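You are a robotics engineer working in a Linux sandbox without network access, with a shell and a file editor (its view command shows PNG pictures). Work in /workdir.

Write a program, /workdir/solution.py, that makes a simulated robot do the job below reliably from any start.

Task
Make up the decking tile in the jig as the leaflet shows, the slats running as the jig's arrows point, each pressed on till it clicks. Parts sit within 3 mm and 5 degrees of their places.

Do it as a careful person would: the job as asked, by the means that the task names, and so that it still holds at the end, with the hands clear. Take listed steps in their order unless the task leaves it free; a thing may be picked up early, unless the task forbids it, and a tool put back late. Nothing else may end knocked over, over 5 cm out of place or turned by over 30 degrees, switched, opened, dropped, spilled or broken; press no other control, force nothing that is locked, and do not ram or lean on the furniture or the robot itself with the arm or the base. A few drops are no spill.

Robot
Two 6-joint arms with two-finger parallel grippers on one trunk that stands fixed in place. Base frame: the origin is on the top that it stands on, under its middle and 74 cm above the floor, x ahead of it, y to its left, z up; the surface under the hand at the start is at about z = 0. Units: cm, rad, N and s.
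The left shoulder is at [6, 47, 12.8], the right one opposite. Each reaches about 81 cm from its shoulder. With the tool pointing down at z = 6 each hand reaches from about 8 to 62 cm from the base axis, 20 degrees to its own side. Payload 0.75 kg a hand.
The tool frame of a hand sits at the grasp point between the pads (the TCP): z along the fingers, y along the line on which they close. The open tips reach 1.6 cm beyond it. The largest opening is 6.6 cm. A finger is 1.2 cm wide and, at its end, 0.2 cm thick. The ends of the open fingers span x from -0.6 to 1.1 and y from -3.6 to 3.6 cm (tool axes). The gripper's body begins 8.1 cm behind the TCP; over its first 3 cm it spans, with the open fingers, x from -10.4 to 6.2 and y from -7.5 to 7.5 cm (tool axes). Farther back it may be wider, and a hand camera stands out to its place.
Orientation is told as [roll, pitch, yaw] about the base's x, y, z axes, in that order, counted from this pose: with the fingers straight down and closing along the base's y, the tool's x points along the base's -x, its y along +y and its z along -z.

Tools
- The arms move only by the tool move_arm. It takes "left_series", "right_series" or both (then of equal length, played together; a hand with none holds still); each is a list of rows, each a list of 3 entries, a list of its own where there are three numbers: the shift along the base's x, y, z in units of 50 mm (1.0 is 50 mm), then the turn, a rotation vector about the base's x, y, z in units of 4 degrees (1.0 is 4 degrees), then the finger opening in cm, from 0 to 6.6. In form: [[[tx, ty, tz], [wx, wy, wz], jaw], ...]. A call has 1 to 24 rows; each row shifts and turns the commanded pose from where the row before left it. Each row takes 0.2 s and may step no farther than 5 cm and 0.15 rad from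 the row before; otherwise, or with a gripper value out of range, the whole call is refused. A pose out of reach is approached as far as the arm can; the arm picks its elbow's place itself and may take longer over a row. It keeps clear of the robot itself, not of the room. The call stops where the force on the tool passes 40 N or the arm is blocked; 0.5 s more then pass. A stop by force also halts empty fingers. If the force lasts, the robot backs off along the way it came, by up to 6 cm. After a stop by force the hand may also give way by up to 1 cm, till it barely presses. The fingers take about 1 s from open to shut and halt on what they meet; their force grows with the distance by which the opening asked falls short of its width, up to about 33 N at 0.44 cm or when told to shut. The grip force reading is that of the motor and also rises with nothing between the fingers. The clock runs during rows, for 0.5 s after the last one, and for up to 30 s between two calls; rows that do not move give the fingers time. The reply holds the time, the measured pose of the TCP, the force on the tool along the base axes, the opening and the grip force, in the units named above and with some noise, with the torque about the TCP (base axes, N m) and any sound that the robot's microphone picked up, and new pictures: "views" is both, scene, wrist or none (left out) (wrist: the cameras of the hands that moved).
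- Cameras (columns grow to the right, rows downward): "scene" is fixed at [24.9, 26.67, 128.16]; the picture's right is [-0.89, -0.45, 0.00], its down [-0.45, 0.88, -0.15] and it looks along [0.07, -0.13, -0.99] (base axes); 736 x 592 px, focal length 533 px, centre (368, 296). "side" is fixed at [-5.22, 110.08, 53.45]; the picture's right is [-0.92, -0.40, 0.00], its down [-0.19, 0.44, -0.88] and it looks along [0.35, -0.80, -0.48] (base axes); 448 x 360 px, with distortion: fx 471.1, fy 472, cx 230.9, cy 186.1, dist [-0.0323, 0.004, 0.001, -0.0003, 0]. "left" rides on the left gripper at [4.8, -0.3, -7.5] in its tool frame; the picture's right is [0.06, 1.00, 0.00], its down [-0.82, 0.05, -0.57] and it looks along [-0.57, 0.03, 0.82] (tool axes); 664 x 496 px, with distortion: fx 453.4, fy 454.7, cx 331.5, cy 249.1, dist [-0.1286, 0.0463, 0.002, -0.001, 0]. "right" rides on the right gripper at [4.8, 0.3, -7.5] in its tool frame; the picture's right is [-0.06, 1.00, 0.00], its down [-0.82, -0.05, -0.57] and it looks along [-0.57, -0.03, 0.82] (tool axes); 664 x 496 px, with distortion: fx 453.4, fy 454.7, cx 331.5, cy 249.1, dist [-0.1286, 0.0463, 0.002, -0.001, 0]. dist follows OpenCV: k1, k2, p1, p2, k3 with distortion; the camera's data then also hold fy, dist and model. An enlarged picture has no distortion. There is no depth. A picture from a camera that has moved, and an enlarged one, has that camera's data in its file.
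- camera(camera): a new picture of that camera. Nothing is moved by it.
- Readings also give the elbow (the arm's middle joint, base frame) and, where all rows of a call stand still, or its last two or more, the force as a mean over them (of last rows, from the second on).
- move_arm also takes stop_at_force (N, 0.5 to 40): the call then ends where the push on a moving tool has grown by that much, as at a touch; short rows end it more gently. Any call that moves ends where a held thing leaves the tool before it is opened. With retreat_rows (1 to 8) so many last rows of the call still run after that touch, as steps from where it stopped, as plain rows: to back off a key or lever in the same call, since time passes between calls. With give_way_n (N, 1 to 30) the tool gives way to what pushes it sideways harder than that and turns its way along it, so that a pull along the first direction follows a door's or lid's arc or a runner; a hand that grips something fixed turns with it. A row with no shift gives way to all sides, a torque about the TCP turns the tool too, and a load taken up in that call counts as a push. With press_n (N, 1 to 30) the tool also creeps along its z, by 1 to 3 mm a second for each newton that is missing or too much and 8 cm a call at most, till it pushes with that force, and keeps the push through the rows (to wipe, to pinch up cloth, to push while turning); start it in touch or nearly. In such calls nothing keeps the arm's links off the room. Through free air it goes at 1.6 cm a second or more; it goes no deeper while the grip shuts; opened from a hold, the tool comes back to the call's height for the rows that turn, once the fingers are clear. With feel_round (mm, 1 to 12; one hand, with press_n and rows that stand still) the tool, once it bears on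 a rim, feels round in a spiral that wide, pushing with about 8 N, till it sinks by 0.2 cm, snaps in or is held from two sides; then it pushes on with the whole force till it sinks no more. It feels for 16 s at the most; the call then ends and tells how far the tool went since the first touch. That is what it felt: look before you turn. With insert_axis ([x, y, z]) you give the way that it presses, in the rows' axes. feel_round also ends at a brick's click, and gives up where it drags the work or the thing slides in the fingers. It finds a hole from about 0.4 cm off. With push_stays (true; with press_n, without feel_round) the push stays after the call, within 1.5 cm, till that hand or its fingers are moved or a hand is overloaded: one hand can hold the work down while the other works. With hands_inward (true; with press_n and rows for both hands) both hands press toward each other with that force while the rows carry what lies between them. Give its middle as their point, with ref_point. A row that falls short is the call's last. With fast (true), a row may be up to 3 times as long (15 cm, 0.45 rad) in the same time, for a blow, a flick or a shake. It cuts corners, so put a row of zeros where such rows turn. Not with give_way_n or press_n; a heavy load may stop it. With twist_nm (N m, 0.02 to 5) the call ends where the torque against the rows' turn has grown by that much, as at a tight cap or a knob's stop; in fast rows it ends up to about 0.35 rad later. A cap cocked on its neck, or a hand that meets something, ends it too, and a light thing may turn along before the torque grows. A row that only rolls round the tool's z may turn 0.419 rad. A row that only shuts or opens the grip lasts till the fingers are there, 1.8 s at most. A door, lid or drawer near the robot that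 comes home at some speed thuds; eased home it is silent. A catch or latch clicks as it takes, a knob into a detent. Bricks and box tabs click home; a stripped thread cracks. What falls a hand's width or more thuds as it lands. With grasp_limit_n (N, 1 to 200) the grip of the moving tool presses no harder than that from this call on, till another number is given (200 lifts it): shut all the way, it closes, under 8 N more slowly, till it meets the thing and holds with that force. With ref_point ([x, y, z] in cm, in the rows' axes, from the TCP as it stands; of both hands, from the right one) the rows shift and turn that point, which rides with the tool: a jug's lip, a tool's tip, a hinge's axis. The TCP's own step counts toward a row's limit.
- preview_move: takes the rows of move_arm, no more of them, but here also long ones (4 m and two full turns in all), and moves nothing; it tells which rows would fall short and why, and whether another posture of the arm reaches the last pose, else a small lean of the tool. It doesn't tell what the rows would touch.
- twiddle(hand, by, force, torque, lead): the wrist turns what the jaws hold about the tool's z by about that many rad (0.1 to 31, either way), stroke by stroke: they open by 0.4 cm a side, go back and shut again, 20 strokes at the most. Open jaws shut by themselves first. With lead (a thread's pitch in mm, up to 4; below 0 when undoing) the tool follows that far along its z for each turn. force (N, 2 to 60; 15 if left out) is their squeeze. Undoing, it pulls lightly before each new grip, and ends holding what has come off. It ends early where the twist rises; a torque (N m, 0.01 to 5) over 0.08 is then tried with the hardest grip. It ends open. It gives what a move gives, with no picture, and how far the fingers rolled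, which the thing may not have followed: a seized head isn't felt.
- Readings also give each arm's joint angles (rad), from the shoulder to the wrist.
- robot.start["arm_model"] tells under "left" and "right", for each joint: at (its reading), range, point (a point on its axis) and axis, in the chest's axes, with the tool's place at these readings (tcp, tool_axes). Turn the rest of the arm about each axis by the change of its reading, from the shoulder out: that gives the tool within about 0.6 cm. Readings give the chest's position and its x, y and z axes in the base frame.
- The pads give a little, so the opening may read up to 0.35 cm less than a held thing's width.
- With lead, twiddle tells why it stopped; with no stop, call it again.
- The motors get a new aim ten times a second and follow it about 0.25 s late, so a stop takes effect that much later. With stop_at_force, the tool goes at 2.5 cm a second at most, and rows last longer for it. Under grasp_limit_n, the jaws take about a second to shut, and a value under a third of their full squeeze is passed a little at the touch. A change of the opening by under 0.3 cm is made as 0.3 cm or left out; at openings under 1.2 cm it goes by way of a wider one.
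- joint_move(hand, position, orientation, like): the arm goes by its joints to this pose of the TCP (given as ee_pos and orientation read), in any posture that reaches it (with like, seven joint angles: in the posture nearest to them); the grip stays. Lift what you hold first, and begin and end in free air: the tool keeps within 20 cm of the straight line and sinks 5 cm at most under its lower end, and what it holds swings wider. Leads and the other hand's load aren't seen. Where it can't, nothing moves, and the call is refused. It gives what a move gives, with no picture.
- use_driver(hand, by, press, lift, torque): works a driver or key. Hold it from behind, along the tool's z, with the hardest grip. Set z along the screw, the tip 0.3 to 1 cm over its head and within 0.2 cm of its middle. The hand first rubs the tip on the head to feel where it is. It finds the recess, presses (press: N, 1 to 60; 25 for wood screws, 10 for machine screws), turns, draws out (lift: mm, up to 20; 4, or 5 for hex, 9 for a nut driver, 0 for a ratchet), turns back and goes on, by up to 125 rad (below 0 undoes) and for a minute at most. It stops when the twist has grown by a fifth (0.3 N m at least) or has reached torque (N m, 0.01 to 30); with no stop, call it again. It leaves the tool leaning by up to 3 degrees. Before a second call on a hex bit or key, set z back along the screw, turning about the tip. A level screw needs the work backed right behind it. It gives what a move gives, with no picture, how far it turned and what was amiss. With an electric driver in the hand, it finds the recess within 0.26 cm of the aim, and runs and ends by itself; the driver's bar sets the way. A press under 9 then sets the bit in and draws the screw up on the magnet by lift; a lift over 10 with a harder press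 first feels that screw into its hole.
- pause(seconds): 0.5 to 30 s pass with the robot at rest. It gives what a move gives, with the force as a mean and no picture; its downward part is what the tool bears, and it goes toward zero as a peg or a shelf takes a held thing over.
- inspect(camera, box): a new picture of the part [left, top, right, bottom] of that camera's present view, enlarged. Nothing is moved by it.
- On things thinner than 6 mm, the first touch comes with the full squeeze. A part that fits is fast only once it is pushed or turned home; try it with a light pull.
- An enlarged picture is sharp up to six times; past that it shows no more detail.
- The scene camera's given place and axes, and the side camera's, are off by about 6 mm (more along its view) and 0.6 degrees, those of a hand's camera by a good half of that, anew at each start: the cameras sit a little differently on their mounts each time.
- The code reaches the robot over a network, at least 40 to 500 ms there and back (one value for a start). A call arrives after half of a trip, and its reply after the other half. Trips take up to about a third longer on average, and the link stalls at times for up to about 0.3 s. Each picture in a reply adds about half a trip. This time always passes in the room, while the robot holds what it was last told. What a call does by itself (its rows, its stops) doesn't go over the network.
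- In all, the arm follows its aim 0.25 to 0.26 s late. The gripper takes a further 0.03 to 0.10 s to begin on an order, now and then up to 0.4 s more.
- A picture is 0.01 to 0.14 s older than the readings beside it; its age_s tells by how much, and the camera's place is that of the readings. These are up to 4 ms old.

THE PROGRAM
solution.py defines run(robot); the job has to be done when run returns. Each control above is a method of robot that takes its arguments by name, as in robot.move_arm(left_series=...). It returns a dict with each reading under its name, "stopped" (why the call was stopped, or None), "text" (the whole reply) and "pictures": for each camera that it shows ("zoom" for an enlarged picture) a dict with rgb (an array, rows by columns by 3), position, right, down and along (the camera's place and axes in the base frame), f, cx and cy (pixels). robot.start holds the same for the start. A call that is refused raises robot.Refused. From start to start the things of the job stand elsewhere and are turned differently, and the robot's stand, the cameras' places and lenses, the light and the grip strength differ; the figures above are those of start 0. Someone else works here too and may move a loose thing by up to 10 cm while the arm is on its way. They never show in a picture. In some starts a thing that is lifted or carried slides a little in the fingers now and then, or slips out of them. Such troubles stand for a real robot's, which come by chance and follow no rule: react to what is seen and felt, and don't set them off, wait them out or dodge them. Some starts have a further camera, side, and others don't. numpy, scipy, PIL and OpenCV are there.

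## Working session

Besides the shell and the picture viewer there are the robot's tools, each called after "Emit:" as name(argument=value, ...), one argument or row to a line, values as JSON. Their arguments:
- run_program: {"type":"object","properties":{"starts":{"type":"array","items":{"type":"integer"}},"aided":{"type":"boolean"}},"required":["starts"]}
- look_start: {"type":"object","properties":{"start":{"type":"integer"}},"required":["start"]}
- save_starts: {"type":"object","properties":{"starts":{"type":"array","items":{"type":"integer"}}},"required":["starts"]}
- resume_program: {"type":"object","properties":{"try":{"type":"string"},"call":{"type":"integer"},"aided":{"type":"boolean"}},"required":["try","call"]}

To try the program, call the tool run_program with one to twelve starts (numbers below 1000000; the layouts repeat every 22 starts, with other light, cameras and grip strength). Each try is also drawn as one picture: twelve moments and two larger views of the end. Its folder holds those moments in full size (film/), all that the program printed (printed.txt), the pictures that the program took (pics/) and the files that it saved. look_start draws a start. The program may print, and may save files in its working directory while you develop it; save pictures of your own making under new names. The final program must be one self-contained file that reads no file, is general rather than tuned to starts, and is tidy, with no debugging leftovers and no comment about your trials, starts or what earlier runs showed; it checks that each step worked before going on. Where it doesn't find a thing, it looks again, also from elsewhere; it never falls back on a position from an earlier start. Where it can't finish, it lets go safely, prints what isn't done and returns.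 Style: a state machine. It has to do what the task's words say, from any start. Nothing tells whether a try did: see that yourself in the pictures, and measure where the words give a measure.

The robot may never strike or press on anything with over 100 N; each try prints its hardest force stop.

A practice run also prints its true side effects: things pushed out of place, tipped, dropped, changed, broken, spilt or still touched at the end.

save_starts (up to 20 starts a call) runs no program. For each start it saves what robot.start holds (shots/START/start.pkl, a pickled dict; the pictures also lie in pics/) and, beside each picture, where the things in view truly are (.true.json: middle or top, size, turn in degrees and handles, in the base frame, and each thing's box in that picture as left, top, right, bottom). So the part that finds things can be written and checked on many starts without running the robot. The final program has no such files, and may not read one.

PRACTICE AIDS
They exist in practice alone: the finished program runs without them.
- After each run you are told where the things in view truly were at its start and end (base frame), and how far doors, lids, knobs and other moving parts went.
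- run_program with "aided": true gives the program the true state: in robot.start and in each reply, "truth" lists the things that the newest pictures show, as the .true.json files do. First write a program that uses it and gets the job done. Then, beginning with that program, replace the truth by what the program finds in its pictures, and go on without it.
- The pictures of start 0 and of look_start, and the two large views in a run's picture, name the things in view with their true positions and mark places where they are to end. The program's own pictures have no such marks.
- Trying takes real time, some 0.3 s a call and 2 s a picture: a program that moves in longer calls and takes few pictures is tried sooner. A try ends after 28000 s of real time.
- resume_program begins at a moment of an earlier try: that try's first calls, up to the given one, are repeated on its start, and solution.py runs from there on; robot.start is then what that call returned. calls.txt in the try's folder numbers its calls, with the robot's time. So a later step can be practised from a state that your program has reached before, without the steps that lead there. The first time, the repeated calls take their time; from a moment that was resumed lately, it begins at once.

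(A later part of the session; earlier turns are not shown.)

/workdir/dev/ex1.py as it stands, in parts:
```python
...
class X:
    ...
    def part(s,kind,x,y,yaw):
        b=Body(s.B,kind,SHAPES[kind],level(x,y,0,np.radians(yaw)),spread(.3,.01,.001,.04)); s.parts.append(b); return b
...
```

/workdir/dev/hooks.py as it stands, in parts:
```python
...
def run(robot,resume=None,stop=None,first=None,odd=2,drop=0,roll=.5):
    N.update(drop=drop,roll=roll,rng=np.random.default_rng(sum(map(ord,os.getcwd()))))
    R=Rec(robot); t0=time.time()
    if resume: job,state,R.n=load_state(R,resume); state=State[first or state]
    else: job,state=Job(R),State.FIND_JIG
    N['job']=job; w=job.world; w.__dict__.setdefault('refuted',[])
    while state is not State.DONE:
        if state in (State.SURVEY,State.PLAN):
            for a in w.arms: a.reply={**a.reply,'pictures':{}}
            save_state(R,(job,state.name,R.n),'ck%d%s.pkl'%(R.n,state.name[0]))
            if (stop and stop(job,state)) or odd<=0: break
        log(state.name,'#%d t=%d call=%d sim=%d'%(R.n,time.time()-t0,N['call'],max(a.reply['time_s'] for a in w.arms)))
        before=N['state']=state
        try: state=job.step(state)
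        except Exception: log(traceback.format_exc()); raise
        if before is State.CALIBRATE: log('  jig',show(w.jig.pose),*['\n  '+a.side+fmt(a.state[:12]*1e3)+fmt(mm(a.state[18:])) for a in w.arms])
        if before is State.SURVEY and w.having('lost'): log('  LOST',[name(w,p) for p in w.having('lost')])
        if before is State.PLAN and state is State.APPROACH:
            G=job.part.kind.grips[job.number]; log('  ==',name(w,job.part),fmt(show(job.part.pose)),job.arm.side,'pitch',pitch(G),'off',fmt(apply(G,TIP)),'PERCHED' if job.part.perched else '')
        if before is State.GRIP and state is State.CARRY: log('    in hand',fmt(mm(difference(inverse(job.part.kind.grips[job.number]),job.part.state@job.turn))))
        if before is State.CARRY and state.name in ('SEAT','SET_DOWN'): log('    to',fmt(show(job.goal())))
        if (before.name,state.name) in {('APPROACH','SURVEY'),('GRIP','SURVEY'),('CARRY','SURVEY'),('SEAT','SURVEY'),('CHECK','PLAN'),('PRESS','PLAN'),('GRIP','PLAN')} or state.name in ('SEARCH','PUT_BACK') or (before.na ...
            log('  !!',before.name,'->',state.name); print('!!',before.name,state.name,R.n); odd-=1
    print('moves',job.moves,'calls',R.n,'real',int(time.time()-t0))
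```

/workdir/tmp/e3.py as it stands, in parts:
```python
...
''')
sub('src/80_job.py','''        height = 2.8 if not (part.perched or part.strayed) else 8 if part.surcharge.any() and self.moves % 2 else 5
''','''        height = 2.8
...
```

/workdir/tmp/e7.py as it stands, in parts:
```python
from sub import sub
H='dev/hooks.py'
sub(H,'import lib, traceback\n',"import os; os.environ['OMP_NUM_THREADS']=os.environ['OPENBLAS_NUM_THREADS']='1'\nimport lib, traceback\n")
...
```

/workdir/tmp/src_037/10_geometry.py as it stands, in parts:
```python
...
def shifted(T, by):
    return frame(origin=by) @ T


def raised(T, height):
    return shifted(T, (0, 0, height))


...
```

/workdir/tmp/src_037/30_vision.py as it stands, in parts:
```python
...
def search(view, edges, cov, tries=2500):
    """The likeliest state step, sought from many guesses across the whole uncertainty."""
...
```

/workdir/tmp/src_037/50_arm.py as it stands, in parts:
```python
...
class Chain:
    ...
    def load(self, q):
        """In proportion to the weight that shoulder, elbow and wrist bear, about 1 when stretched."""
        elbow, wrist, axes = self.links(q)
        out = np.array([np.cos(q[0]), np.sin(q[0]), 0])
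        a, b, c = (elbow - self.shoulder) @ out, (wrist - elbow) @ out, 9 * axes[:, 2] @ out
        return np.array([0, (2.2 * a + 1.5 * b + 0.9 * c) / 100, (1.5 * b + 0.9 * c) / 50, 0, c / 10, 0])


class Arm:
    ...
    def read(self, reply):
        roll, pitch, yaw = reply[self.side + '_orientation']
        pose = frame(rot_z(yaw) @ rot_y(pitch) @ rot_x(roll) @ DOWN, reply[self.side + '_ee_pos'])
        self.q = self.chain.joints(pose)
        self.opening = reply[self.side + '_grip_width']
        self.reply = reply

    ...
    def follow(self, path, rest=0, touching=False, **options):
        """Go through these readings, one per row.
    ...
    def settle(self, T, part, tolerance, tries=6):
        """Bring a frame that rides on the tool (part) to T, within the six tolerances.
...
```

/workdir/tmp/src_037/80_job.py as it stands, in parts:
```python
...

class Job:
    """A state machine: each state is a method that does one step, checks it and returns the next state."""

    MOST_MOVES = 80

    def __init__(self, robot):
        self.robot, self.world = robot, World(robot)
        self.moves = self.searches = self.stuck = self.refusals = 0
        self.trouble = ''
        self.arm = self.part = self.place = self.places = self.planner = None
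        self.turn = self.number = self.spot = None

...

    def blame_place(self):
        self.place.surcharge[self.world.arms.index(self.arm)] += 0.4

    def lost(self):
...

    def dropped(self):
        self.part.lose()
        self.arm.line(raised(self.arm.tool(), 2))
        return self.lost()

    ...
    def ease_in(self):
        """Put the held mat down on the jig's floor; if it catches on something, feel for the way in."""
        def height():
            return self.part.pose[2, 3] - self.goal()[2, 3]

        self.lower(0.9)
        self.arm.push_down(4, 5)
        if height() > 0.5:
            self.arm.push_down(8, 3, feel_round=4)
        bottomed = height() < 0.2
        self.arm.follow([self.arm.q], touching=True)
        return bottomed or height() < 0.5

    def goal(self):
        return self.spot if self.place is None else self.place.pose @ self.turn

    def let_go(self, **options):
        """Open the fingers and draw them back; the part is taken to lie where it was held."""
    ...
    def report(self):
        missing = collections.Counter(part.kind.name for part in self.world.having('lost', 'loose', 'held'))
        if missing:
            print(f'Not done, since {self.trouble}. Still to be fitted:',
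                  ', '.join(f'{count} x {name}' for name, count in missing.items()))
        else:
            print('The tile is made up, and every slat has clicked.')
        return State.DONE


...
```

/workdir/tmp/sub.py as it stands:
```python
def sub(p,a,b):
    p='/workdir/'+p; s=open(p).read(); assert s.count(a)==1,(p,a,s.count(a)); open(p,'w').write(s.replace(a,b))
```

View /workdir/tmp/a.png

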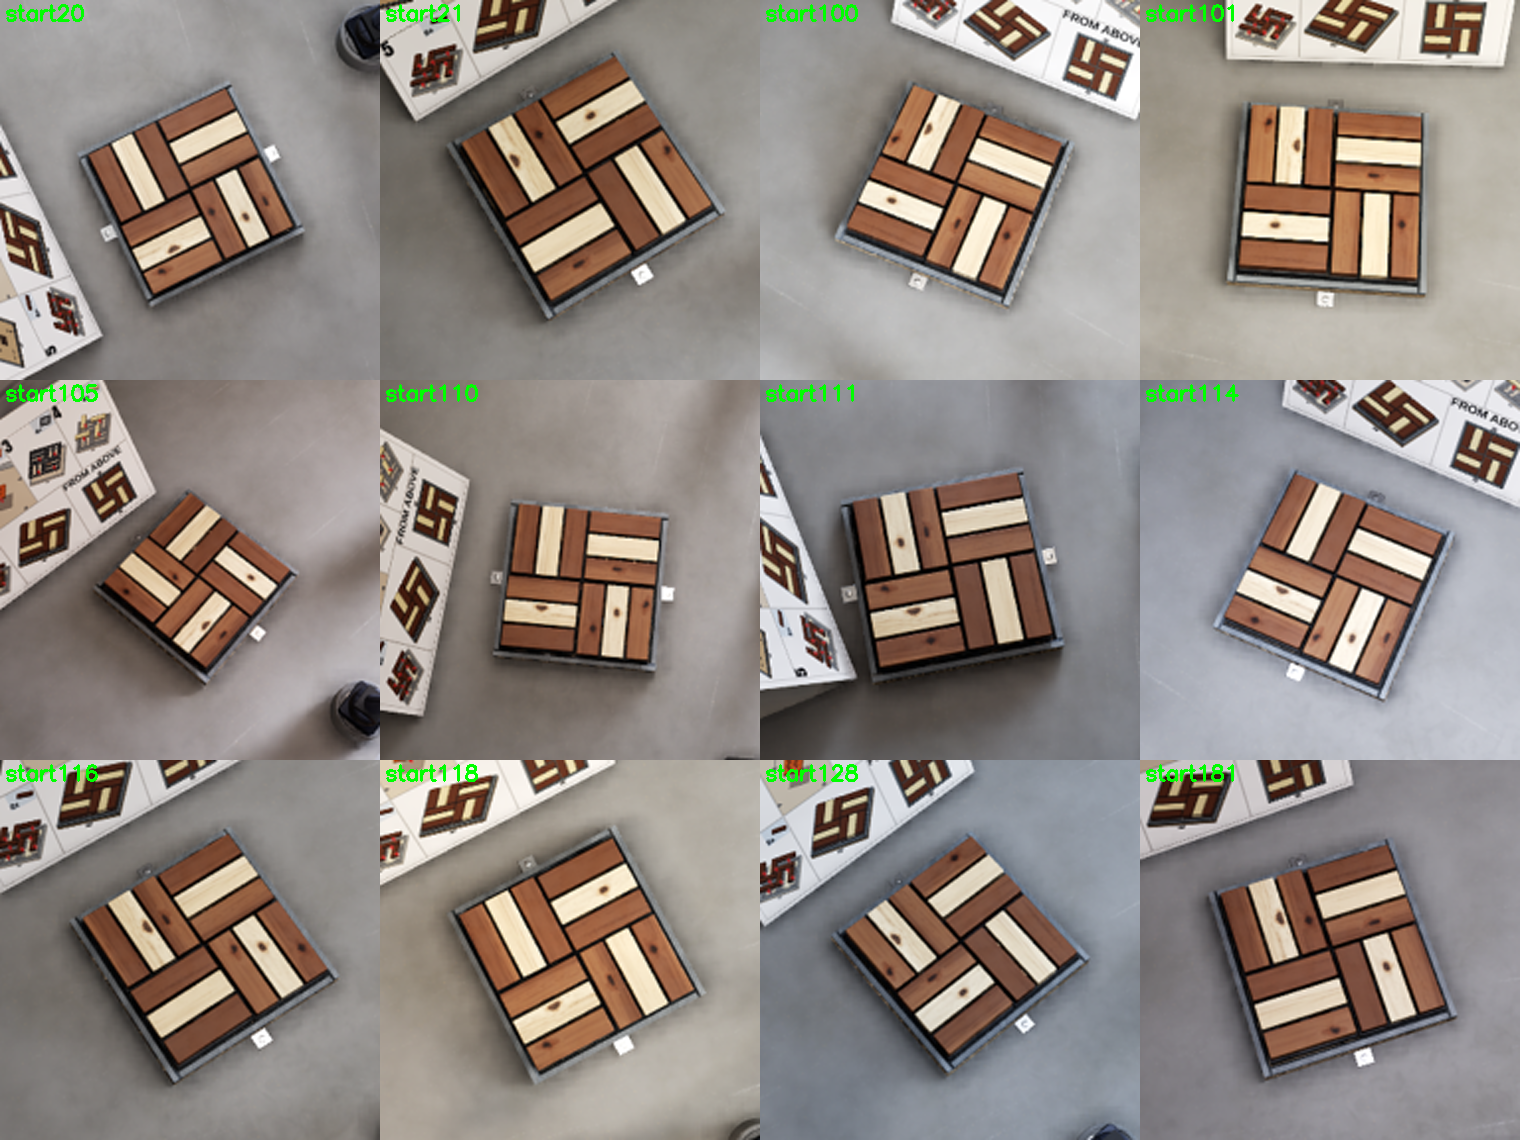

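```bash
cd /workdir && cat > tmp/matplay.py <<'E'
import re,glob,numpy as np
rows=[]
for d in sorted(glob.glob('/workdir/runs/03[2-5]_start*')):
    try: L=open(d+'/log.txt').read().splitlines()
    except: continue
    cur=None; out=[]; late={}
    for l in L:
        m=re.match(r'  == (\w+)',l)
        if m: cur=m[1]
        m=re.match(r'    to \[(.*)\]',l)
        if m: to=np.array(m[1].split(),float)
        if cur and cur.startswith('mat'):
            m=re.match(r'    release at \[(.*?)\]',l)
            if m: rel=np.array(m[1].split(),float)
            m=re.match(r'    lies \[(.*?)\].*OK',l)
            if m: a=np.array(m[1].split(),float); out.append(np.hypot(*a[:2])); rows.append((*rel[:2],*a[:2]))
        m=re.search(r'held \S+ mat \[(.*?)\]',l)
        if m and cur and cur[:4] in('pale','dark'):
            a=np.array(m[1].split(),float); late.setdefault((to[0]>37.5,to[1]>np.round(to[1]/100)),[]); late.setdefault('all',[]).append(np.hypot(*a[:2]))
    print(d[-12:],np.round(out,1),np.round(sorted(late.get('all',[0]))[-3:],1))
r=np.array(rows); print(r.mean(0),r.std(0),np.percentile(np.hypot(r[:,2],r[:,3]),[50,90,99]))
E
python tmp/matplay.py; ls shots/0/pics | head; python -c "
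import json;d=json.load(open('/workdir/shots/0/pics/000_scene.true.json'));print(str(d)[:1500])"
```

```text
/032_start44 [1.2 1.2 1.6 1.4] [1.3 1.4 1.5]
/032_start45 [2.3 1.1 1.4] [1.4 1.6 1.7]
/032_start50 [1.4 1.4 2.  1.4] [1.7 1.8 1.9]
/032_start52 [1.6 0.1 1.1 1.4] [1.4 1.4 1.5]
/032_start55 [2.5 1.7 2.1 1.2] [1.7 1.7 1.8]
/032_start58 [1.1 0.5 1.8] [1.3 1.7 2.3]
/032_start60 [2.8 2.2 1.7 0.6] [1.3 1.4 1.5]
/032_start62 [0.3 2.3 1.9 1. ] [1.4 1.5 1.8]
034_start137 [2.4 1.6 1.  1.1] [1.4 1.5 1.6]
034_start159 [0.8 1.3 2.1 1.5] [1.1 1.2 1.6]
/034_start46 [1.8 2.1 2.  0.9] [1.3 1.4 1.4]
/034_start51 [0.6 1.1 1.7 1.3] [1.3 1.4 1.7]
/034_start54 [1.4 1.4 1.1 1.4] [1.3 1.3 1.4]
/034_start57 [2.1 2.5 2.1 1.3] [1.6 1.6 1.7]
/034_start61 [2.5 2.2 2.1 0.5] [1.2 1.3 1.6]
/034_start85 [2.5 1.  1.6 2.6] [1.3 1.4 2.1]
/035_start66 [1.3 1.5 0.6 1.5] [1.4 1.8 2.3]
/035_start67 [1.4 1.5 0.9 1.7] [1.6 1.6 1.7]
/035_start69 [1.9 1.9 1.8 1.4] [1.1 1.2 1.6]
/035_start70 [2.1 1.3 1.  1.4] [1.5 1.6 1.8]
/035_start72 [2.3 2.3 1.1 1.6] [1.4 1.6 1.9]
/035_start74 [2.2 2.1 2.  1.3] [1.2 1.5 1.7]
/035_start75 [1.7 1.  1.8 1.1] [1.5 1.6 1.7]
/035_start77 [2.3 2.  2.  1.7] [1.4 1.5 1.7]
/035_start78 [1.1 1.5 1.2 1.4] [1.3 1.4 1.4]
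/035_start81 [] [0]
[-0.19795918  0.11836735 -0.22755102  0.13163265] [1.41975706 1.19183848 1.16809461 1.13565561] [1.48660687 2.28689746 2.58603534]
000_left.json
000_left.png
000_left.true.json
000_right.json
000_right.png
000_right.true.json
000_scene.json
000_scene.png
000_scene.true.json
000_side.json
{'time_s': 0.0, 'things': [{'name': 'corner joiner', 'centre': [36.5, 43.6, 0.9], 'size': [5.0, 5.0, 1.8], 'yaw': -63.0, 'tilt': 0, 'foot_top_z': [0.0, 1.8], 'box': [282, 414, 304, 436]}, {'name': 'tile mat', 'centre': [34.1, 58.9, 1.1], 'size': [12.4, 12.4, 2.2], 'yaw': 76.0, 'tilt': 0, 'foot_top_z': [0.0, 2.2], 'box': [232, 451, 309, 532]}, {'name': 'tile mat', 'centre': [16.4, 27.3, 1.1], 'size': [12.4, 12.4, 2.2], 'yaw': -120.0, 'tilt': 0, 'foot_top_z': [0.0, 2.2], 'box': [374, 364, 437, 438]}, {'name': 'tile mat', 'centre': [41.3, 31.1, 1.1], 'size': [12.4, 12.4, 2.2], 'yaw': 5.0, 'tilt': 0, 'foot_top_z': [0.0, 2.2], 'box': [264, 347, 316, 402]}, {'name': 'tile mat', 'centre': [60.2, 47.6, 1.1], 'size': [12.4, 12.4, 2.2], 'yaw': 56.0, 'tilt': 0, 'foot_top_z': [0.0, 2.2], 'box': [160, 359, 232, 432]}, {'name': 'dark slat', 'centre': [25.5, -12.3, 0.9], 'size': [12.0, 3.6, 1.8], 'yaw': -87.0, 'tilt': 0, 'foot_top_z': [0.0, 1.8], 'box': [421, 213, 453, 262]}, {'name': 'pale slat', 'centre': [5.0, -24.4, 0.9], 'size': [12.0, 3.6, 1.8], 'yaw': -135.0, 'tilt': 0, 'foot_top_z': [0.0, 1.8], 'box': [507, 215, 559, 245]}, {'name': 'dark slat', 'centre': [41.1, -32.9, 0.9], 'size': [12.0, 3.6, 1.8], 'yaw': 91.0, 'tilt': 0, 'foot_top_z': [0.0, 1.8], 'box': [403, 116, 432, 161]}, {'name': 'dark slat', 'centre': [68.3, -15.6, 0.9], 'size': [12.0, 3.6, 1.8], 'yaw': 32.0, 'tilt': 0, 'foot_top_z': [0.0, 1.8], 'box': [265, 143, 314, 163]}, {'name': 'pale slat', 'centre': [51.8, -11.8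, 0.9
```

```bash
cd /workdir/tmp && python - <<'E'
from sub import sub
sub('src/80_job.py',"""        self.arm.follow([self.arm.q], touching=True)
        return bottomed or height() < 0.5
""","""        self.arm.follow([self.arm.q], touching=True)
        if not bottomed and height() > 0.5:
            return False
        centred = shifted(self.part.pose, (self.goal() - self.part.pose)[:3, 3] * (1, 1, 0))
        self.arm.settle(raised(centred, 0.05), self.part.state, (0.08, 0.08, 0.2, 0.03, 0.03, 0.015), 3)
        return True
""")
sub('src/80_job.py','''"""Put the held mat down on the jig's floor; if it catches on something, feel for the way in."""''',
'''"""Put the held mat down on the jig's floor, feeling for the way in if it catches, and centre it there."""''')
E
cd /workdir; dev/dev.sh "stop=lambda j,s: len(j.world.having('seated'))>=5 or j.moves>=18, odd=8"
```

```text
(no output)
```

Emit:
run_program(
  starts=[21,77,60,85,61,128,72,57],
)

```text
start 21: the program ran to its end; ended at 550 s after 193 calls; force stops 0; side effects: none; picture: runs/038_start21/film.png
truly, at the start (base frame, cm): corner joiner middle [51.7, 8.6, 0.9], turned -75.0 degrees; tile mat middle [18.8, 30.9, 1.1], turned -165.0 degrees; tile mat middle [21.4, 12.6, 1.1], turned 144.0 degrees; tile mat middle [39.3, 12.1, 1.1], turned -106.0 degrees; tile mat middle [56.4, 25.4, 1.1], turned -107.0 degrees; dark slat middle [25.9, -34.9, 0.9], turned 10.0 degrees; pale slat middle [29.9, -49.9, 0.9], turned -92.0 degrees; dark slat middle [36.5, -47.7, 0.9], turned -95.0 degrees; dark slat middle [71.7, -46.5, 0.9], turned -70.0 degrees; pale slat middle [52.0, -31.1, 0.9], turned -105.0 degrees; dark slat middle [22.8, -51.1, 0.9], turned -83.0 degrees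; dark slat middle [13.3, -27.3, 0.9], turned -100.0 degrees; pale slat middle [43.5, -31.2, 0.9], turned -95.0 degrees; dark slat middle [42.3, -48.7, 0.9], turned -92.0 degrees; dark slat middle [60.0, -46.8, 0.9], turned 47.0 degrees; pale slat middle [36.8, -32.7, 0.9], turned -81.0 degrees
truly, at the end (base frame, cm): corner joiner middle [37.5, -10.0, 1.8], turned -180.0 degrees; tile mat middle [31.2, -3.8, 2.5], turned 90.0 degrees; tile mat middle [31.2, -16.3, 2.5], turned -180.0 degrees; tile mat middle [43.7, -3.7, 2.5], turned -180.0 degrees; tile mat middle [43.8, -16.2, 2.5], turned 90.0 degrees; dark slat middle [25.9, -34.9, 0.9], turned 10.0 degrees; pale slat middle [29.9, -49.9, 0.9], turned -92.0 degrees; dark slat middle [36.5, -47.7, 0.9], turned -95.0 degrees; dark slat middle [71.7, -46.5, 0.9], turned -70.0 degrees; pale slat middle [52.0, -31.1, 0.9], turned -105.0 degrees; dark slat middle [22.8, -51.1, 0.9], turned -83.0 degrees; dark slat middle [13.3, -27.3, 0.9], turned -100.0 degrees; pale slat middle [43.5, -31.2, 0.9], turned -95.0 degrees; dark slat middle [42.3, -48.7, 0.9], turned -92.0 degrees; dark slat middle [60.0, -46.8, 0.9], turned 47.0 degrees; pale slat middle [36.8, -32.7, 0.9], turned -81.0 degrees
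!! CARRY SURVEY 39
moves 7 calls 193 real 416

start 77: the program ran to its end; ended at 340 s after 139 calls; force stops 0; side effects: none; picture: runs/038_start77/film.png
truly, at the start (base frame, cm): corner joiner middle [42.2, 45.4, 0.9], turned 15.0 degrees; tile mat middle [25.1, 40.9, 1.1], turned 87.0 degrees; tile mat middle [21.2, 20.7, 1.1], turned -95.0 degrees; tile mat middle [36.1, 25.7, 1.1], turned -89.0 degrees; tile mat middle [69.1, 26.1, 1.1], turned 24.0 degrees; dark slat middle [5.7, -24.6, 0.9], turned 123.0 degrees; pale slat middle [20.6, -34.6, 0.9], turned -112.0 degrees; dark slat middle [31.6, -36.4, 0.9], turned -66.0 degrees; dark slat middle [51.8, -22.6, 0.9], turned 129.0 degrees; pale slat middle [55.2, 13.0, 0.9], turned -83.0 degrees; dark slat middle [21.4, -20.3, 0.9], turned -51.0 degrees; dark slat middle [13.8, -5.4, 0.9], turned -76.0 degrees; pale slat middle [41.7, -23.7, 0.9], turned -92.0 degrees; dark slat middle [41.8, -40.7, 0.9], turned -81.0 degrees; dark slat middle [63.8, -44.4, 0.9], turned -179.0 degrees; pale slat middle [34.0, -21.1, 0.9], turned 79.0 degrees
truly, at the end (base frame, cm): corner joiner middle [37.6, -0.1, 1.8], turned 90.0 degrees; tile mat middle [43.8, 6.2, 2.5], turned -180.0 degrees; tile mat middle [31.3, -6.3, 2.5], turned 180.0 degrees; tile mat middle [31.2, 6.2, 2.5], turned -90.0 degrees; tile mat middle [43.8, -6.3, 2.5], turned 90.0 degrees; dark slat middle [5.7, -24.6, 0.9], turned 123.0 degrees; pale slat middle [20.6, -34.6, 0.9], turned -112.0 degrees; dark slat middle [31.6, -36.4, 0.9], turned -66.0 degrees; dark slat middle [51.8, -22.6, 0.9], turned 129.0 degrees; pale slat middle [55.2, 13.0, 0.9], turned -83.0 degrees; dark slat middle [21.4, -20.3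, 0.9], turned -51.0 degrees; dark slat middle [13.8, -5.4, 0.9], turned -76.0 degrees; pale slat middle [41.7, -23.7, 0.9], turned -92.0 degrees; dark slat middle [41.8, -40.7, 0.9], turned -81.0 degrees; dark slat middle [63.8, -44.4, 0.9], turned -179.0 degrees; pale slat middle [34.0, -21.1, 0.9], turned 79.0 degrees
moves 5 calls 139 real 267

start 60: the program ran to its end; ended at 355 s after 144 calls; force stops 0; side effects: none; picture: runs/038_start60/film.png
truly, at the start (base frame, cm): corner joiner middle [56.5, 32.4, 0.9], turned -51.0 degrees; tile mat middle [27.8, 43.7, 1.1], turned -4.0 degrees; tile mat middle [13.2, 21.2, 1.1], turned -13.0 degrees; tile mat middle [37.2, 27.1, 1.1], turned -62.0 degrees; tile mat middle [47.3, 46.1, 1.1], turned -174.0 degrees; dark slat middle [12.6, -13.0, 0.9], turned 86.0 degrees; pale slat middle [26.7, -39.4, 0.9], turned -107.0 degrees; dark slat middle [35.8, -38.8, 0.9], turned -89.0 degrees; dark slat middle [60.0, -37.3, 0.9], turned 160.0 degrees; pale slat middle [52.8, -24.7, 0.9], turned 55.0 degrees; dark slat middle [24.3, -26.7, 0.9], turned 31.0 degrees; dark slat middle [18.0, 5.2, 0.9], turned 78.0 degrees; pale slat middle [41.6, -24.8, 0.9], turned -86.0 degrees; dark slat middle [42.3, -38.7, 0.9], turned -92.0 degrees; dark slat middle [59.0, -47.8, 0.9], turned -16.0 degrees; pale slat middle [35.2, -21.1, 0.9], turned -83.0 degrees
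truly, at the end (base frame, cm): corner joiner middle [37.6, -0.1, 1.8], turned -90.0 degrees; tile mat middle [43.8, 6.3, 2.5], turned -180.0 degrees; tile mat middle [43.8, -6.3, 2.5], turned 90.0 degrees; tile mat middle [31.3, -6.3, 2.5], turned 180.0 degrees; tile mat middle [31.3, 6.3, 2.5], turned -90.0 degrees; dark slat middle [12.6, -13.0, 0.9], turned 86.0 degrees; pale slat middle [26.7, -39.4, 0.9], turned -107.0 degrees; dark slat middle [35.8, -38.8, 0.9], turned -89.0 degrees; dark slat middle [60.0, -37.3, 0.9], turned 160.0 degrees; pale slat middle [52.8, -24.7, 0.9], turned 55.0 degrees; dark slat middle [24.3, -26.7, 0.9], turned 31.0 degrees; dark slat middle [18.0, 5.2, 0.9], turned 78.0 degrees; pale slat middle [41.6, -24.8, 0.9], turned -86.0 degrees; dark slat middle [42.3, -38.7, 0.9], turned -92.0 degrees; dark slat middle [59.0, -47.8, 0.9], turned -16.0 degrees; pale slat middle [35.2, -21.1, 0.9], turned -83.0 degrees
moves 5 calls 144 real 261

start 85: the program ran to its end; ended at 410 s after 155 calls; force stops 0; side effects: none; picture: runs/038_start85/film.png
truly, at the start (base frame, cm): corner joiner middle [51.7, 37.6, 0.9], turned 0.0 degrees; tile mat middle [23.0, 54.7, 1.1], turned -139.0 degrees; tile mat middle [-0.5, 25.9, 1.1], turned 53.0 degrees; tile mat middle [25.8, 35.5, 1.1], turned -86.0 degrees; tile mat middle [48.9, 50.4, 1.1], turned 8.0 degrees; dark slat middle [3.2, -11.8, 0.9], turned -2.0 degrees; pale slat middle [19.1, -33.3, 0.9], turned -98.0 degrees; dark slat middle [25.2, -28.1, 0.9], turned -92.0 degrees; dark slat middle [61.5, -28.0, 0.9], turned 90.0 degrees; pale slat middle [36.0, -12.5, 0.9], turned -106.0 degrees; dark slat middle [-2.2, -23.6, 0.9], turned -75.0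 degrees; dark slat middle [16.2, -10.7, 0.9], turned -74.0 degrees; pale slat middle [49.6, -22.4, 0.9], turned -2.0 degrees; dark slat middle [32.4, -29.0, 0.9], turned -99.0 degrees; dark slat middle [53.5, -32.2, 0.9], turned -92.0 degrees; pale slat middle [29.0, -10.5, 0.9], turned -88.0 degrees
truly, at the end (base frame, cm): corner joiner middle [27.6, 10.0, 1.8], turned 0.0 degrees; tile mat middle [33.8, 3.7, 2.5], turned -91.0 degrees; tile mat middle [21.3, 3.8, 2.5], turned 179.0 degrees; tile mat middle [21.3, 16.3, 2.5], turned -91.0 degrees; tile mat middle [33.8, 16.2, 2.5], turned 0.0 degrees; dark slat middle [3.2, -11.8, 0.9], turned -2.0 degrees; pale slat middle [19.1, -33.3, 0.9], turned -98.0 degrees; dark slat middle [25.2, -28.1, 0.9], turned -92.0 degrees; dark slat middle [61.5, -28.0, 0.9], turned 90.0 degrees; pale slat middle [36.0, -12.5, 0.9], turned -106.0 degrees; dark slat middle [-2.2, -23.6, 0.9], turned -75.0 degrees; dark slat middle [16.2, -10.7, 0.9], turned -74.0 degrees; pale slat middle [49.6, -22.4, 0.9], turned -2.0 degrees; dark slat middle [32.4, -29.0, 0.9], turned -99.0 degrees; dark slat middle [53.5, -32.2, 0.9], turned -92.0 degrees; pale slat middle [29.0, -10.5, 0.9], turned -88.0 degrees
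moves 7 calls 155 real 297

start 61: the program ran to its end; ended at 468 s after 166 calls; force stops 0; side effects: none; picture: runs/038_start61/film.png
truly, at the start (base frame, cm): corner joiner middle [53.6, 22.1, 0.9], turned 96.0 degrees; tile mat middle [29.3, 46.9, 1.1], turned -134.0 degrees; tile mat middle [25.5, 21.3, 1.1], turned 76.0 degrees; tile mat middle [41.8, 21.8, 1.1], turned -97.0 degrees; tile mat middle [63.3, 37.6, 1.1], turned -137.0 degrees; dark slat middle [23.6, -22.2, 0.9], turned -92.0 degrees; pale slat middle [16.7, -14.8, 0.9], turned 105.0 degrees; dark slat middle [33.1, -36.5, 0.9], turned 43.0 degrees; dark slat middle [62.8, -26.1, 0.9], turned -4.0 degrees; pale slat middle [50.2, -23.2, 0.9], turned 82.0 degrees; dark slat middle [13.8, -29.6, 0.9], turned -36.0 degrees; dark slat middle [29.4, -23.4, 0.9], turned -92.0 degrees; pale slat middle [66.8, -37.2, 0.9], turned 78.0 degrees; dark slat middle [42.8, -35.7, 0.9], turned -88.0 degrees; dark slat middle [57.5, -38.9, 0.9], turned -100.0 degrees; pale slat middle [42.2, -20.9, 0.9], turned -80.0 degrees
truly, at the end (base frame, cm): corner joiner middle [37.4, 0.0, 1.8], turned 89.0 degrees; tile mat middle [31.3, 6.3, 2.5], turned -90.0 degrees; tile mat middle [43.8, 6.2, 2.5], turned 0.0 degrees; tile mat middle [31.2, -6.2, 2.5], turned 180.0 degrees; tile mat middle [43.7, -6.2, 2.5], turned -90.0 degrees; dark slat middle [23.6, -22.2, 0.9], turned -92.0 degrees; pale slat middle [16.7, -14.8, 0.9], turned 105.0 degrees; dark slat middle [33.1, -36.5, 0.9], turned 43.0 degrees; dark slat middle [62.8, -26.1, 0.9], turned -4.0 degrees; pale slat middle [50.2, -23.2, 0.9], turned 82.0 degrees; dark slat middle [13.8, -29.6, 0.9], turned -36.0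 degrees; dark slat middle [29.4, -23.4, 0.9], turned -92.0 degrees; pale slat middle [66.8, -37.2, 0.9], turned 78.0 degrees; dark slat middle [42.8, -35.7, 0.9], turned -88.0 degrees; dark slat middle [57.5, -38.9, 0.9], turned -100.0 degrees; pale slat middle [42.2, -20.9, 0.9], turned -80.0 degrees
moves 6 calls 166 real 330

start 128: the program ran to its end; ended at 385 s after 168 calls; force stops 0; side effects: none; picture: runs/038_start128/film.png
truly, at the start (base frame, cm): corner joiner middle [61.9, 27.8, 0.9], turned 71.0 degrees; tile mat middle [25.8, 40.5, 1.1], turned -171.0 degrees; tile mat middle [20.1, 14.4, 1.1], turned 15.0 degrees; tile mat middle [39.8, 16.5, 1.1], turned -93.0 degrees; tile mat middle [50.7, 43.3, 1.1], turned 179.0 degrees; dark slat middle [2.9, -27.4, 0.9], turned 68.0 degrees; pale slat middle [29.8, -41.2, 0.9], turned 95.0 degrees; dark slat middle [36.8, -42.5, 0.9], turned -87.0 degrees; dark slat middle [55.3, -24.4, 0.9], turned -88.0 degrees; pale slat middle [48.6, -26.8, 0.9], turned -91.0 degrees; dark slat middle [23.9, -54.6, 0.9], turned -150.0 degrees; dark slat middle [15.6, -3.0, 0.9], turned -86.0 degrees; pale slat middle [42.2, -28.0, 0.9], turned -89.0 degrees; dark slat middle [70.6, -41.8, 0.9], turned -78.0 degrees; dark slat middle [57.6, -46.9, 0.9], turned -59.0 degrees; pale slat middle [16.9, -18.0, 0.9], turned 117.0 degrees
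truly, at the end (base frame, cm): corner joiner middle [37.5, -5.0, 1.8], turned 0.0 degrees; tile mat middle [31.2, -11.3, 2.5], turned 180.0 degrees; tile mat middle [31.3, 1.3, 2.5], turned 90.0 degrees; tile mat middle [43.8, -11.2, 2.5], turned -90.0 degrees; tile mat middle [43.8, 1.3, 2.5], turned 180.0 degrees; dark slat middle [2.9, -27.4, 0.9], turned 68.0 degrees; pale slat middle [29.8, -41.2, 0.9], turned 95.0 degrees; dark slat middle [36.8, -42.5, 0.9], turned -87.0 degrees; dark slat middle [55.3, -24.4, 0.9], turned -88.0 degrees; pale slat middle [48.6, -26.8, 0.9], turned -91.0 degrees; dark slat middle [23.9, -54.6, 0.9], turned -150.0 degrees; dark slat middle [15.6, -3.0, 0.9], turned -86.0 degrees; pale slat middle [42.2, -28.0, 0.9], turned -89.0 degrees; dark slat middle [70.6, -41.8, 0.9], turned -78.0 degrees; dark slat middle [57.6, -46.9, 0.9], turned -59.0 degrees; pale slat middle [16.9, -18.0, 0.9], turned 117.0 degrees
moves 6 calls 168 real 313

start 72: the program ran to its end; ended at 312 s after 127 calls; force stops 0; side effects: none; picture: runs/038_start72/film.png
truly, at the start (base frame, cm): corner joiner middle [64.2, 38.8, 0.9], turned 145.0 degrees; tile mat middle [27.0, 58.0, 1.1], turned 5.0 degrees; tile mat middle [15.0, 21.1, 1.1], turned 35.0 degrees; tile mat middle [49.3, 34.2, 1.1], turned -10.0 degrees; tile mat middle [55.1, 54.4, 1.1], turned 25.0 degrees; dark slat middle [14.3, -1.9, 0.9], turned 46.0 degrees; pale slat middle [33.8, -36.5, 0.9], turned 120.0 degrees; dark slat middle [65.7, -24.7, 0.9], turned 120.0 degrees; dark slat middle [55.6, -12.7, 0.9], turned -100.0 degrees; pale slat middle [48.9, -12.1, 0.9], turned -91.0 degrees; dark slat middle [23.1, -28.3, 0.9], turned -77.0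 degrees; dark slat middle [11.9, -19.6, 0.9], turned 54.0 degrees; pale slat middle [42.0, -14.4, 0.9], turned -103.0 degrees; dark slat middle [42.7, -32.4, 0.9], turned -89.0 degrees; dark slat middle [49.6, -45.1, 0.9], turned 8.0 degrees; pale slat middle [26.4, -12.1, 0.9], turned 105.0 degrees
truly, at the end (base frame, cm): corner joiner middle [37.5, 9.9, 1.8], turned -180.0 degrees; tile mat middle [31.3, 3.7, 2.5], turned 0.0 degrees; tile mat middle [43.8, 3.8, 2.5], turned -90.0 degrees; tile mat middle [43.8, 16.3, 2.5], turned 0.0 degrees; tile mat middle [31.3, 16.2, 2.5], turned 90.0 degrees; dark slat middle [14.3, -1.9, 0.9], turned 46.0 degrees; pale slat middle [33.8, -36.5, 0.9], turned 120.0 degrees; dark slat middle [65.7, -24.7, 0.9], turned 120.0 degrees; dark slat middle [55.6, -12.7, 0.9], turned -100.0 degrees; pale slat middle [48.9, -12.1, 0.9], turned -91.0 degrees; dark slat middle [23.1, -28.3, 0.9], turned -77.0 degrees; dark slat middle [11.9, -19.6, 0.9], turned 54.0 degrees; pale slat middle [42.0, -14.4, 0.9], turned -103.0 degrees; dark slat middle [42.7, -32.4, 0.9], turned -89.0 degrees; dark slat middle [49.6, -45.1, 0.9], turned 8.0 degrees; pale slat middle [26.4, -12.1, 0.9], turned 105.0 degrees
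moves 5 calls 127 real 240

start 57: the program ran to its end; ended at 293 s after 118 calls; force stops 0; side effects: none; picture: runs/038_start57/film.png
truly, at the start (base frame, cm): corner joiner middle [56.0, 36.5, 0.9], turned 30.0 degrees; tile mat middle [24.2, 58.8, 1.1], turned 129.0 degrees; tile mat middle [22.5, 30.1, 1.1], turned 105.0 degrees; tile mat middle [42.8, 33.0, 1.1], turned -178.0 degrees; tile mat middle [57.4, 52.1, 1.1], turned 85.0 degrees; dark slat middle [13.7, -12.5, 0.9], turned 161.0 degrees; pale slat middle [29.0, -35.3, 0.9], turned 105.0 degrees; dark slat middle [36.5, -29.6, 0.9], turned -83.0 degrees; dark slat middle [55.5, -13.5, 0.9], turned -92.0 degrees; pale slat middle [63.3, -24.7, 0.9], turned 72.0 degrees; dark slat middle [13.1, -27.0, 0.9], turned 95.0 degrees; dark slat middle [30.8, -13.4, 0.9], turned -95.0 degrees; pale slat middle [41.2, -12.2, 0.9], turned -31.0 degrees; dark slat middle [42.5, -28.1, 0.9], turned 89.0 degrees; dark slat middle [54.5, -28.8, 0.9], turned -90.0 degrees; pale slat middle [14.2, 6.4, 0.9], turned -58.0 degrees
truly, at the end (base frame, cm): corner joiner middle [37.6, 10.0, 1.8], turned 0.0 degrees; tile mat middle [31.3, 3.8, 2.5], turned -180.0 degrees; tile mat middle [43.8, 3.8, 2.5], turned 90.0 degrees; tile mat middle [43.7, 16.2, 2.5], turned -180.0 degrees; tile mat middle [31.2, 16.3, 2.5], turned 90.0 degrees; dark slat middle [13.7, -12.5, 0.9], turned 161.0 degrees; pale slat middle [29.0, -35.3, 0.9], turned 105.0 degrees; dark slat middle [36.5, -29.6, 0.9], turned -83.0 degrees; dark slat middle [55.5, -13.5, 0.9], turned -92.0 degrees; pale slat middle [63.3, -24.7, 0.9], turned 72.0 degrees; dark slat middle [13.1, -27.0, 0.9], turned 95.0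 degrees; dark slat middle [30.8, -13.4, 0.9], turned -95.0 degrees; pale slat middle [41.2, -12.2, 0.9], turned -31.0 degrees; dark slat middle [42.5, -28.1, 0.9], turned 89.0 degrees; dark slat middle [54.5, -28.8, 0.9], turned -90.0 degrees; pale slat middle [14.2, 6.4, 0.9], turned -58.0 degrees
moves 5 calls 118 real 220
```

```bash
cd /workdir/tmp && python - <<'E'
from sub import sub
sub('src/80_job.py',"""        self.trouble = ''
""","""        self.trouble, self.mishaps = '', collections.Counter()
""")
sub('src/80_job.py',"""    def blame_place(self):
""","""    def blame_place(self):
        self.mishaps[f'a {self.part.kind.name} did not go into its place'] += 1
""")
sub('src/80_job.py',"""    def dropped(self):
""","""    def dropped(self):
        self.mishaps[f'a {self.part.kind.name} slipped out of the fingers'] += 1
""")
sub('src/80_job.py',"""            print(f'Not done, since {self.trouble}. Still to be fitted:',
                  ', '.join(f'{count} x {name}' for name, count in missing.items()))
        else:
            print('The tile is made up, and every slat has clicked.')
""","""            print(f'Not done, since {self.trouble}. Still to be fitted: {listed(missing)}.')
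        else:
            print('The tile is made up, and every slat has clicked.')
        if self.mishaps:
            print(f'On the way: {listed(self.mishaps)}.')
""")
sub('src/80_job.py',"""class Job:
""","""def listed(counts):
    return ', '.join(f'{name} ({count} x)' for name, count in counts.items())


class Job:
""")
sub('dev/hooks.py',"w.__dict__.setdefault('refuted',[])","w.__dict__.setdefault('refuted',[]); job.__dict__.setdefault('mishaps',collections.Counter())")
E
cd /workdir && python dev/build.py && cp -r src tmp/src_039 && cp solution.py tmp/solution_039.py && awk 'length>120' solution.py | wc -l && python -c "import ast;ast.parse(open('solution.py').read())" && diff tmp/solution_037.py solution.py
```

```text
0
1591a1592,1595
> def listed(counts):
>     return ', '.join(f'{name} ({count} x)' for name, count in counts.items())
> 
> 
1600c1604
<         self.trouble = ''
---
>         self.trouble, self.mishaps = '', collections.Counter()
1653a1658
>         self.mishaps[f'a {self.part.kind.name} did not go into its place'] += 1
1665a1671
>         self.mishaps[f'a {self.part.kind.name} slipped out of the fingers'] += 1
1702c1708
<         """Put the held mat down on the jig's floor; if it catches on something, feel for the way in."""
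---
>         """Put the held mat down on the jig's floor, feeling for the way in if it catches, and centre it there."""
1712c1718,1722
<         return bottomed or height() < 0.5
---
>         if not bottomed and height() > 0.5:
>             return False
>         centred = shifted(self.part.pose, (self.goal() - self.part.pose)[:3, 3] * (1, 1, 0))
>         self.arm.settle(raised(centred, 0.05), self.part.state, (0.08, 0.08, 0.2, 0.03, 0.03, 0.015), 3)
>         return True
2031,2032c2041
<             print(f'Not done, since {self.trouble}. Still to be fitted:',
<                   ', '.join(f'{count} x {name}' for name, count in missing.items()))
---
>             print(f'Not done, since {self.trouble}. Still to be fitted: {listed(missing)}.')
2034a2044,2045
>         if self.mishaps:
>             print(f'On the way: {listed(self.mishaps)}.')
```

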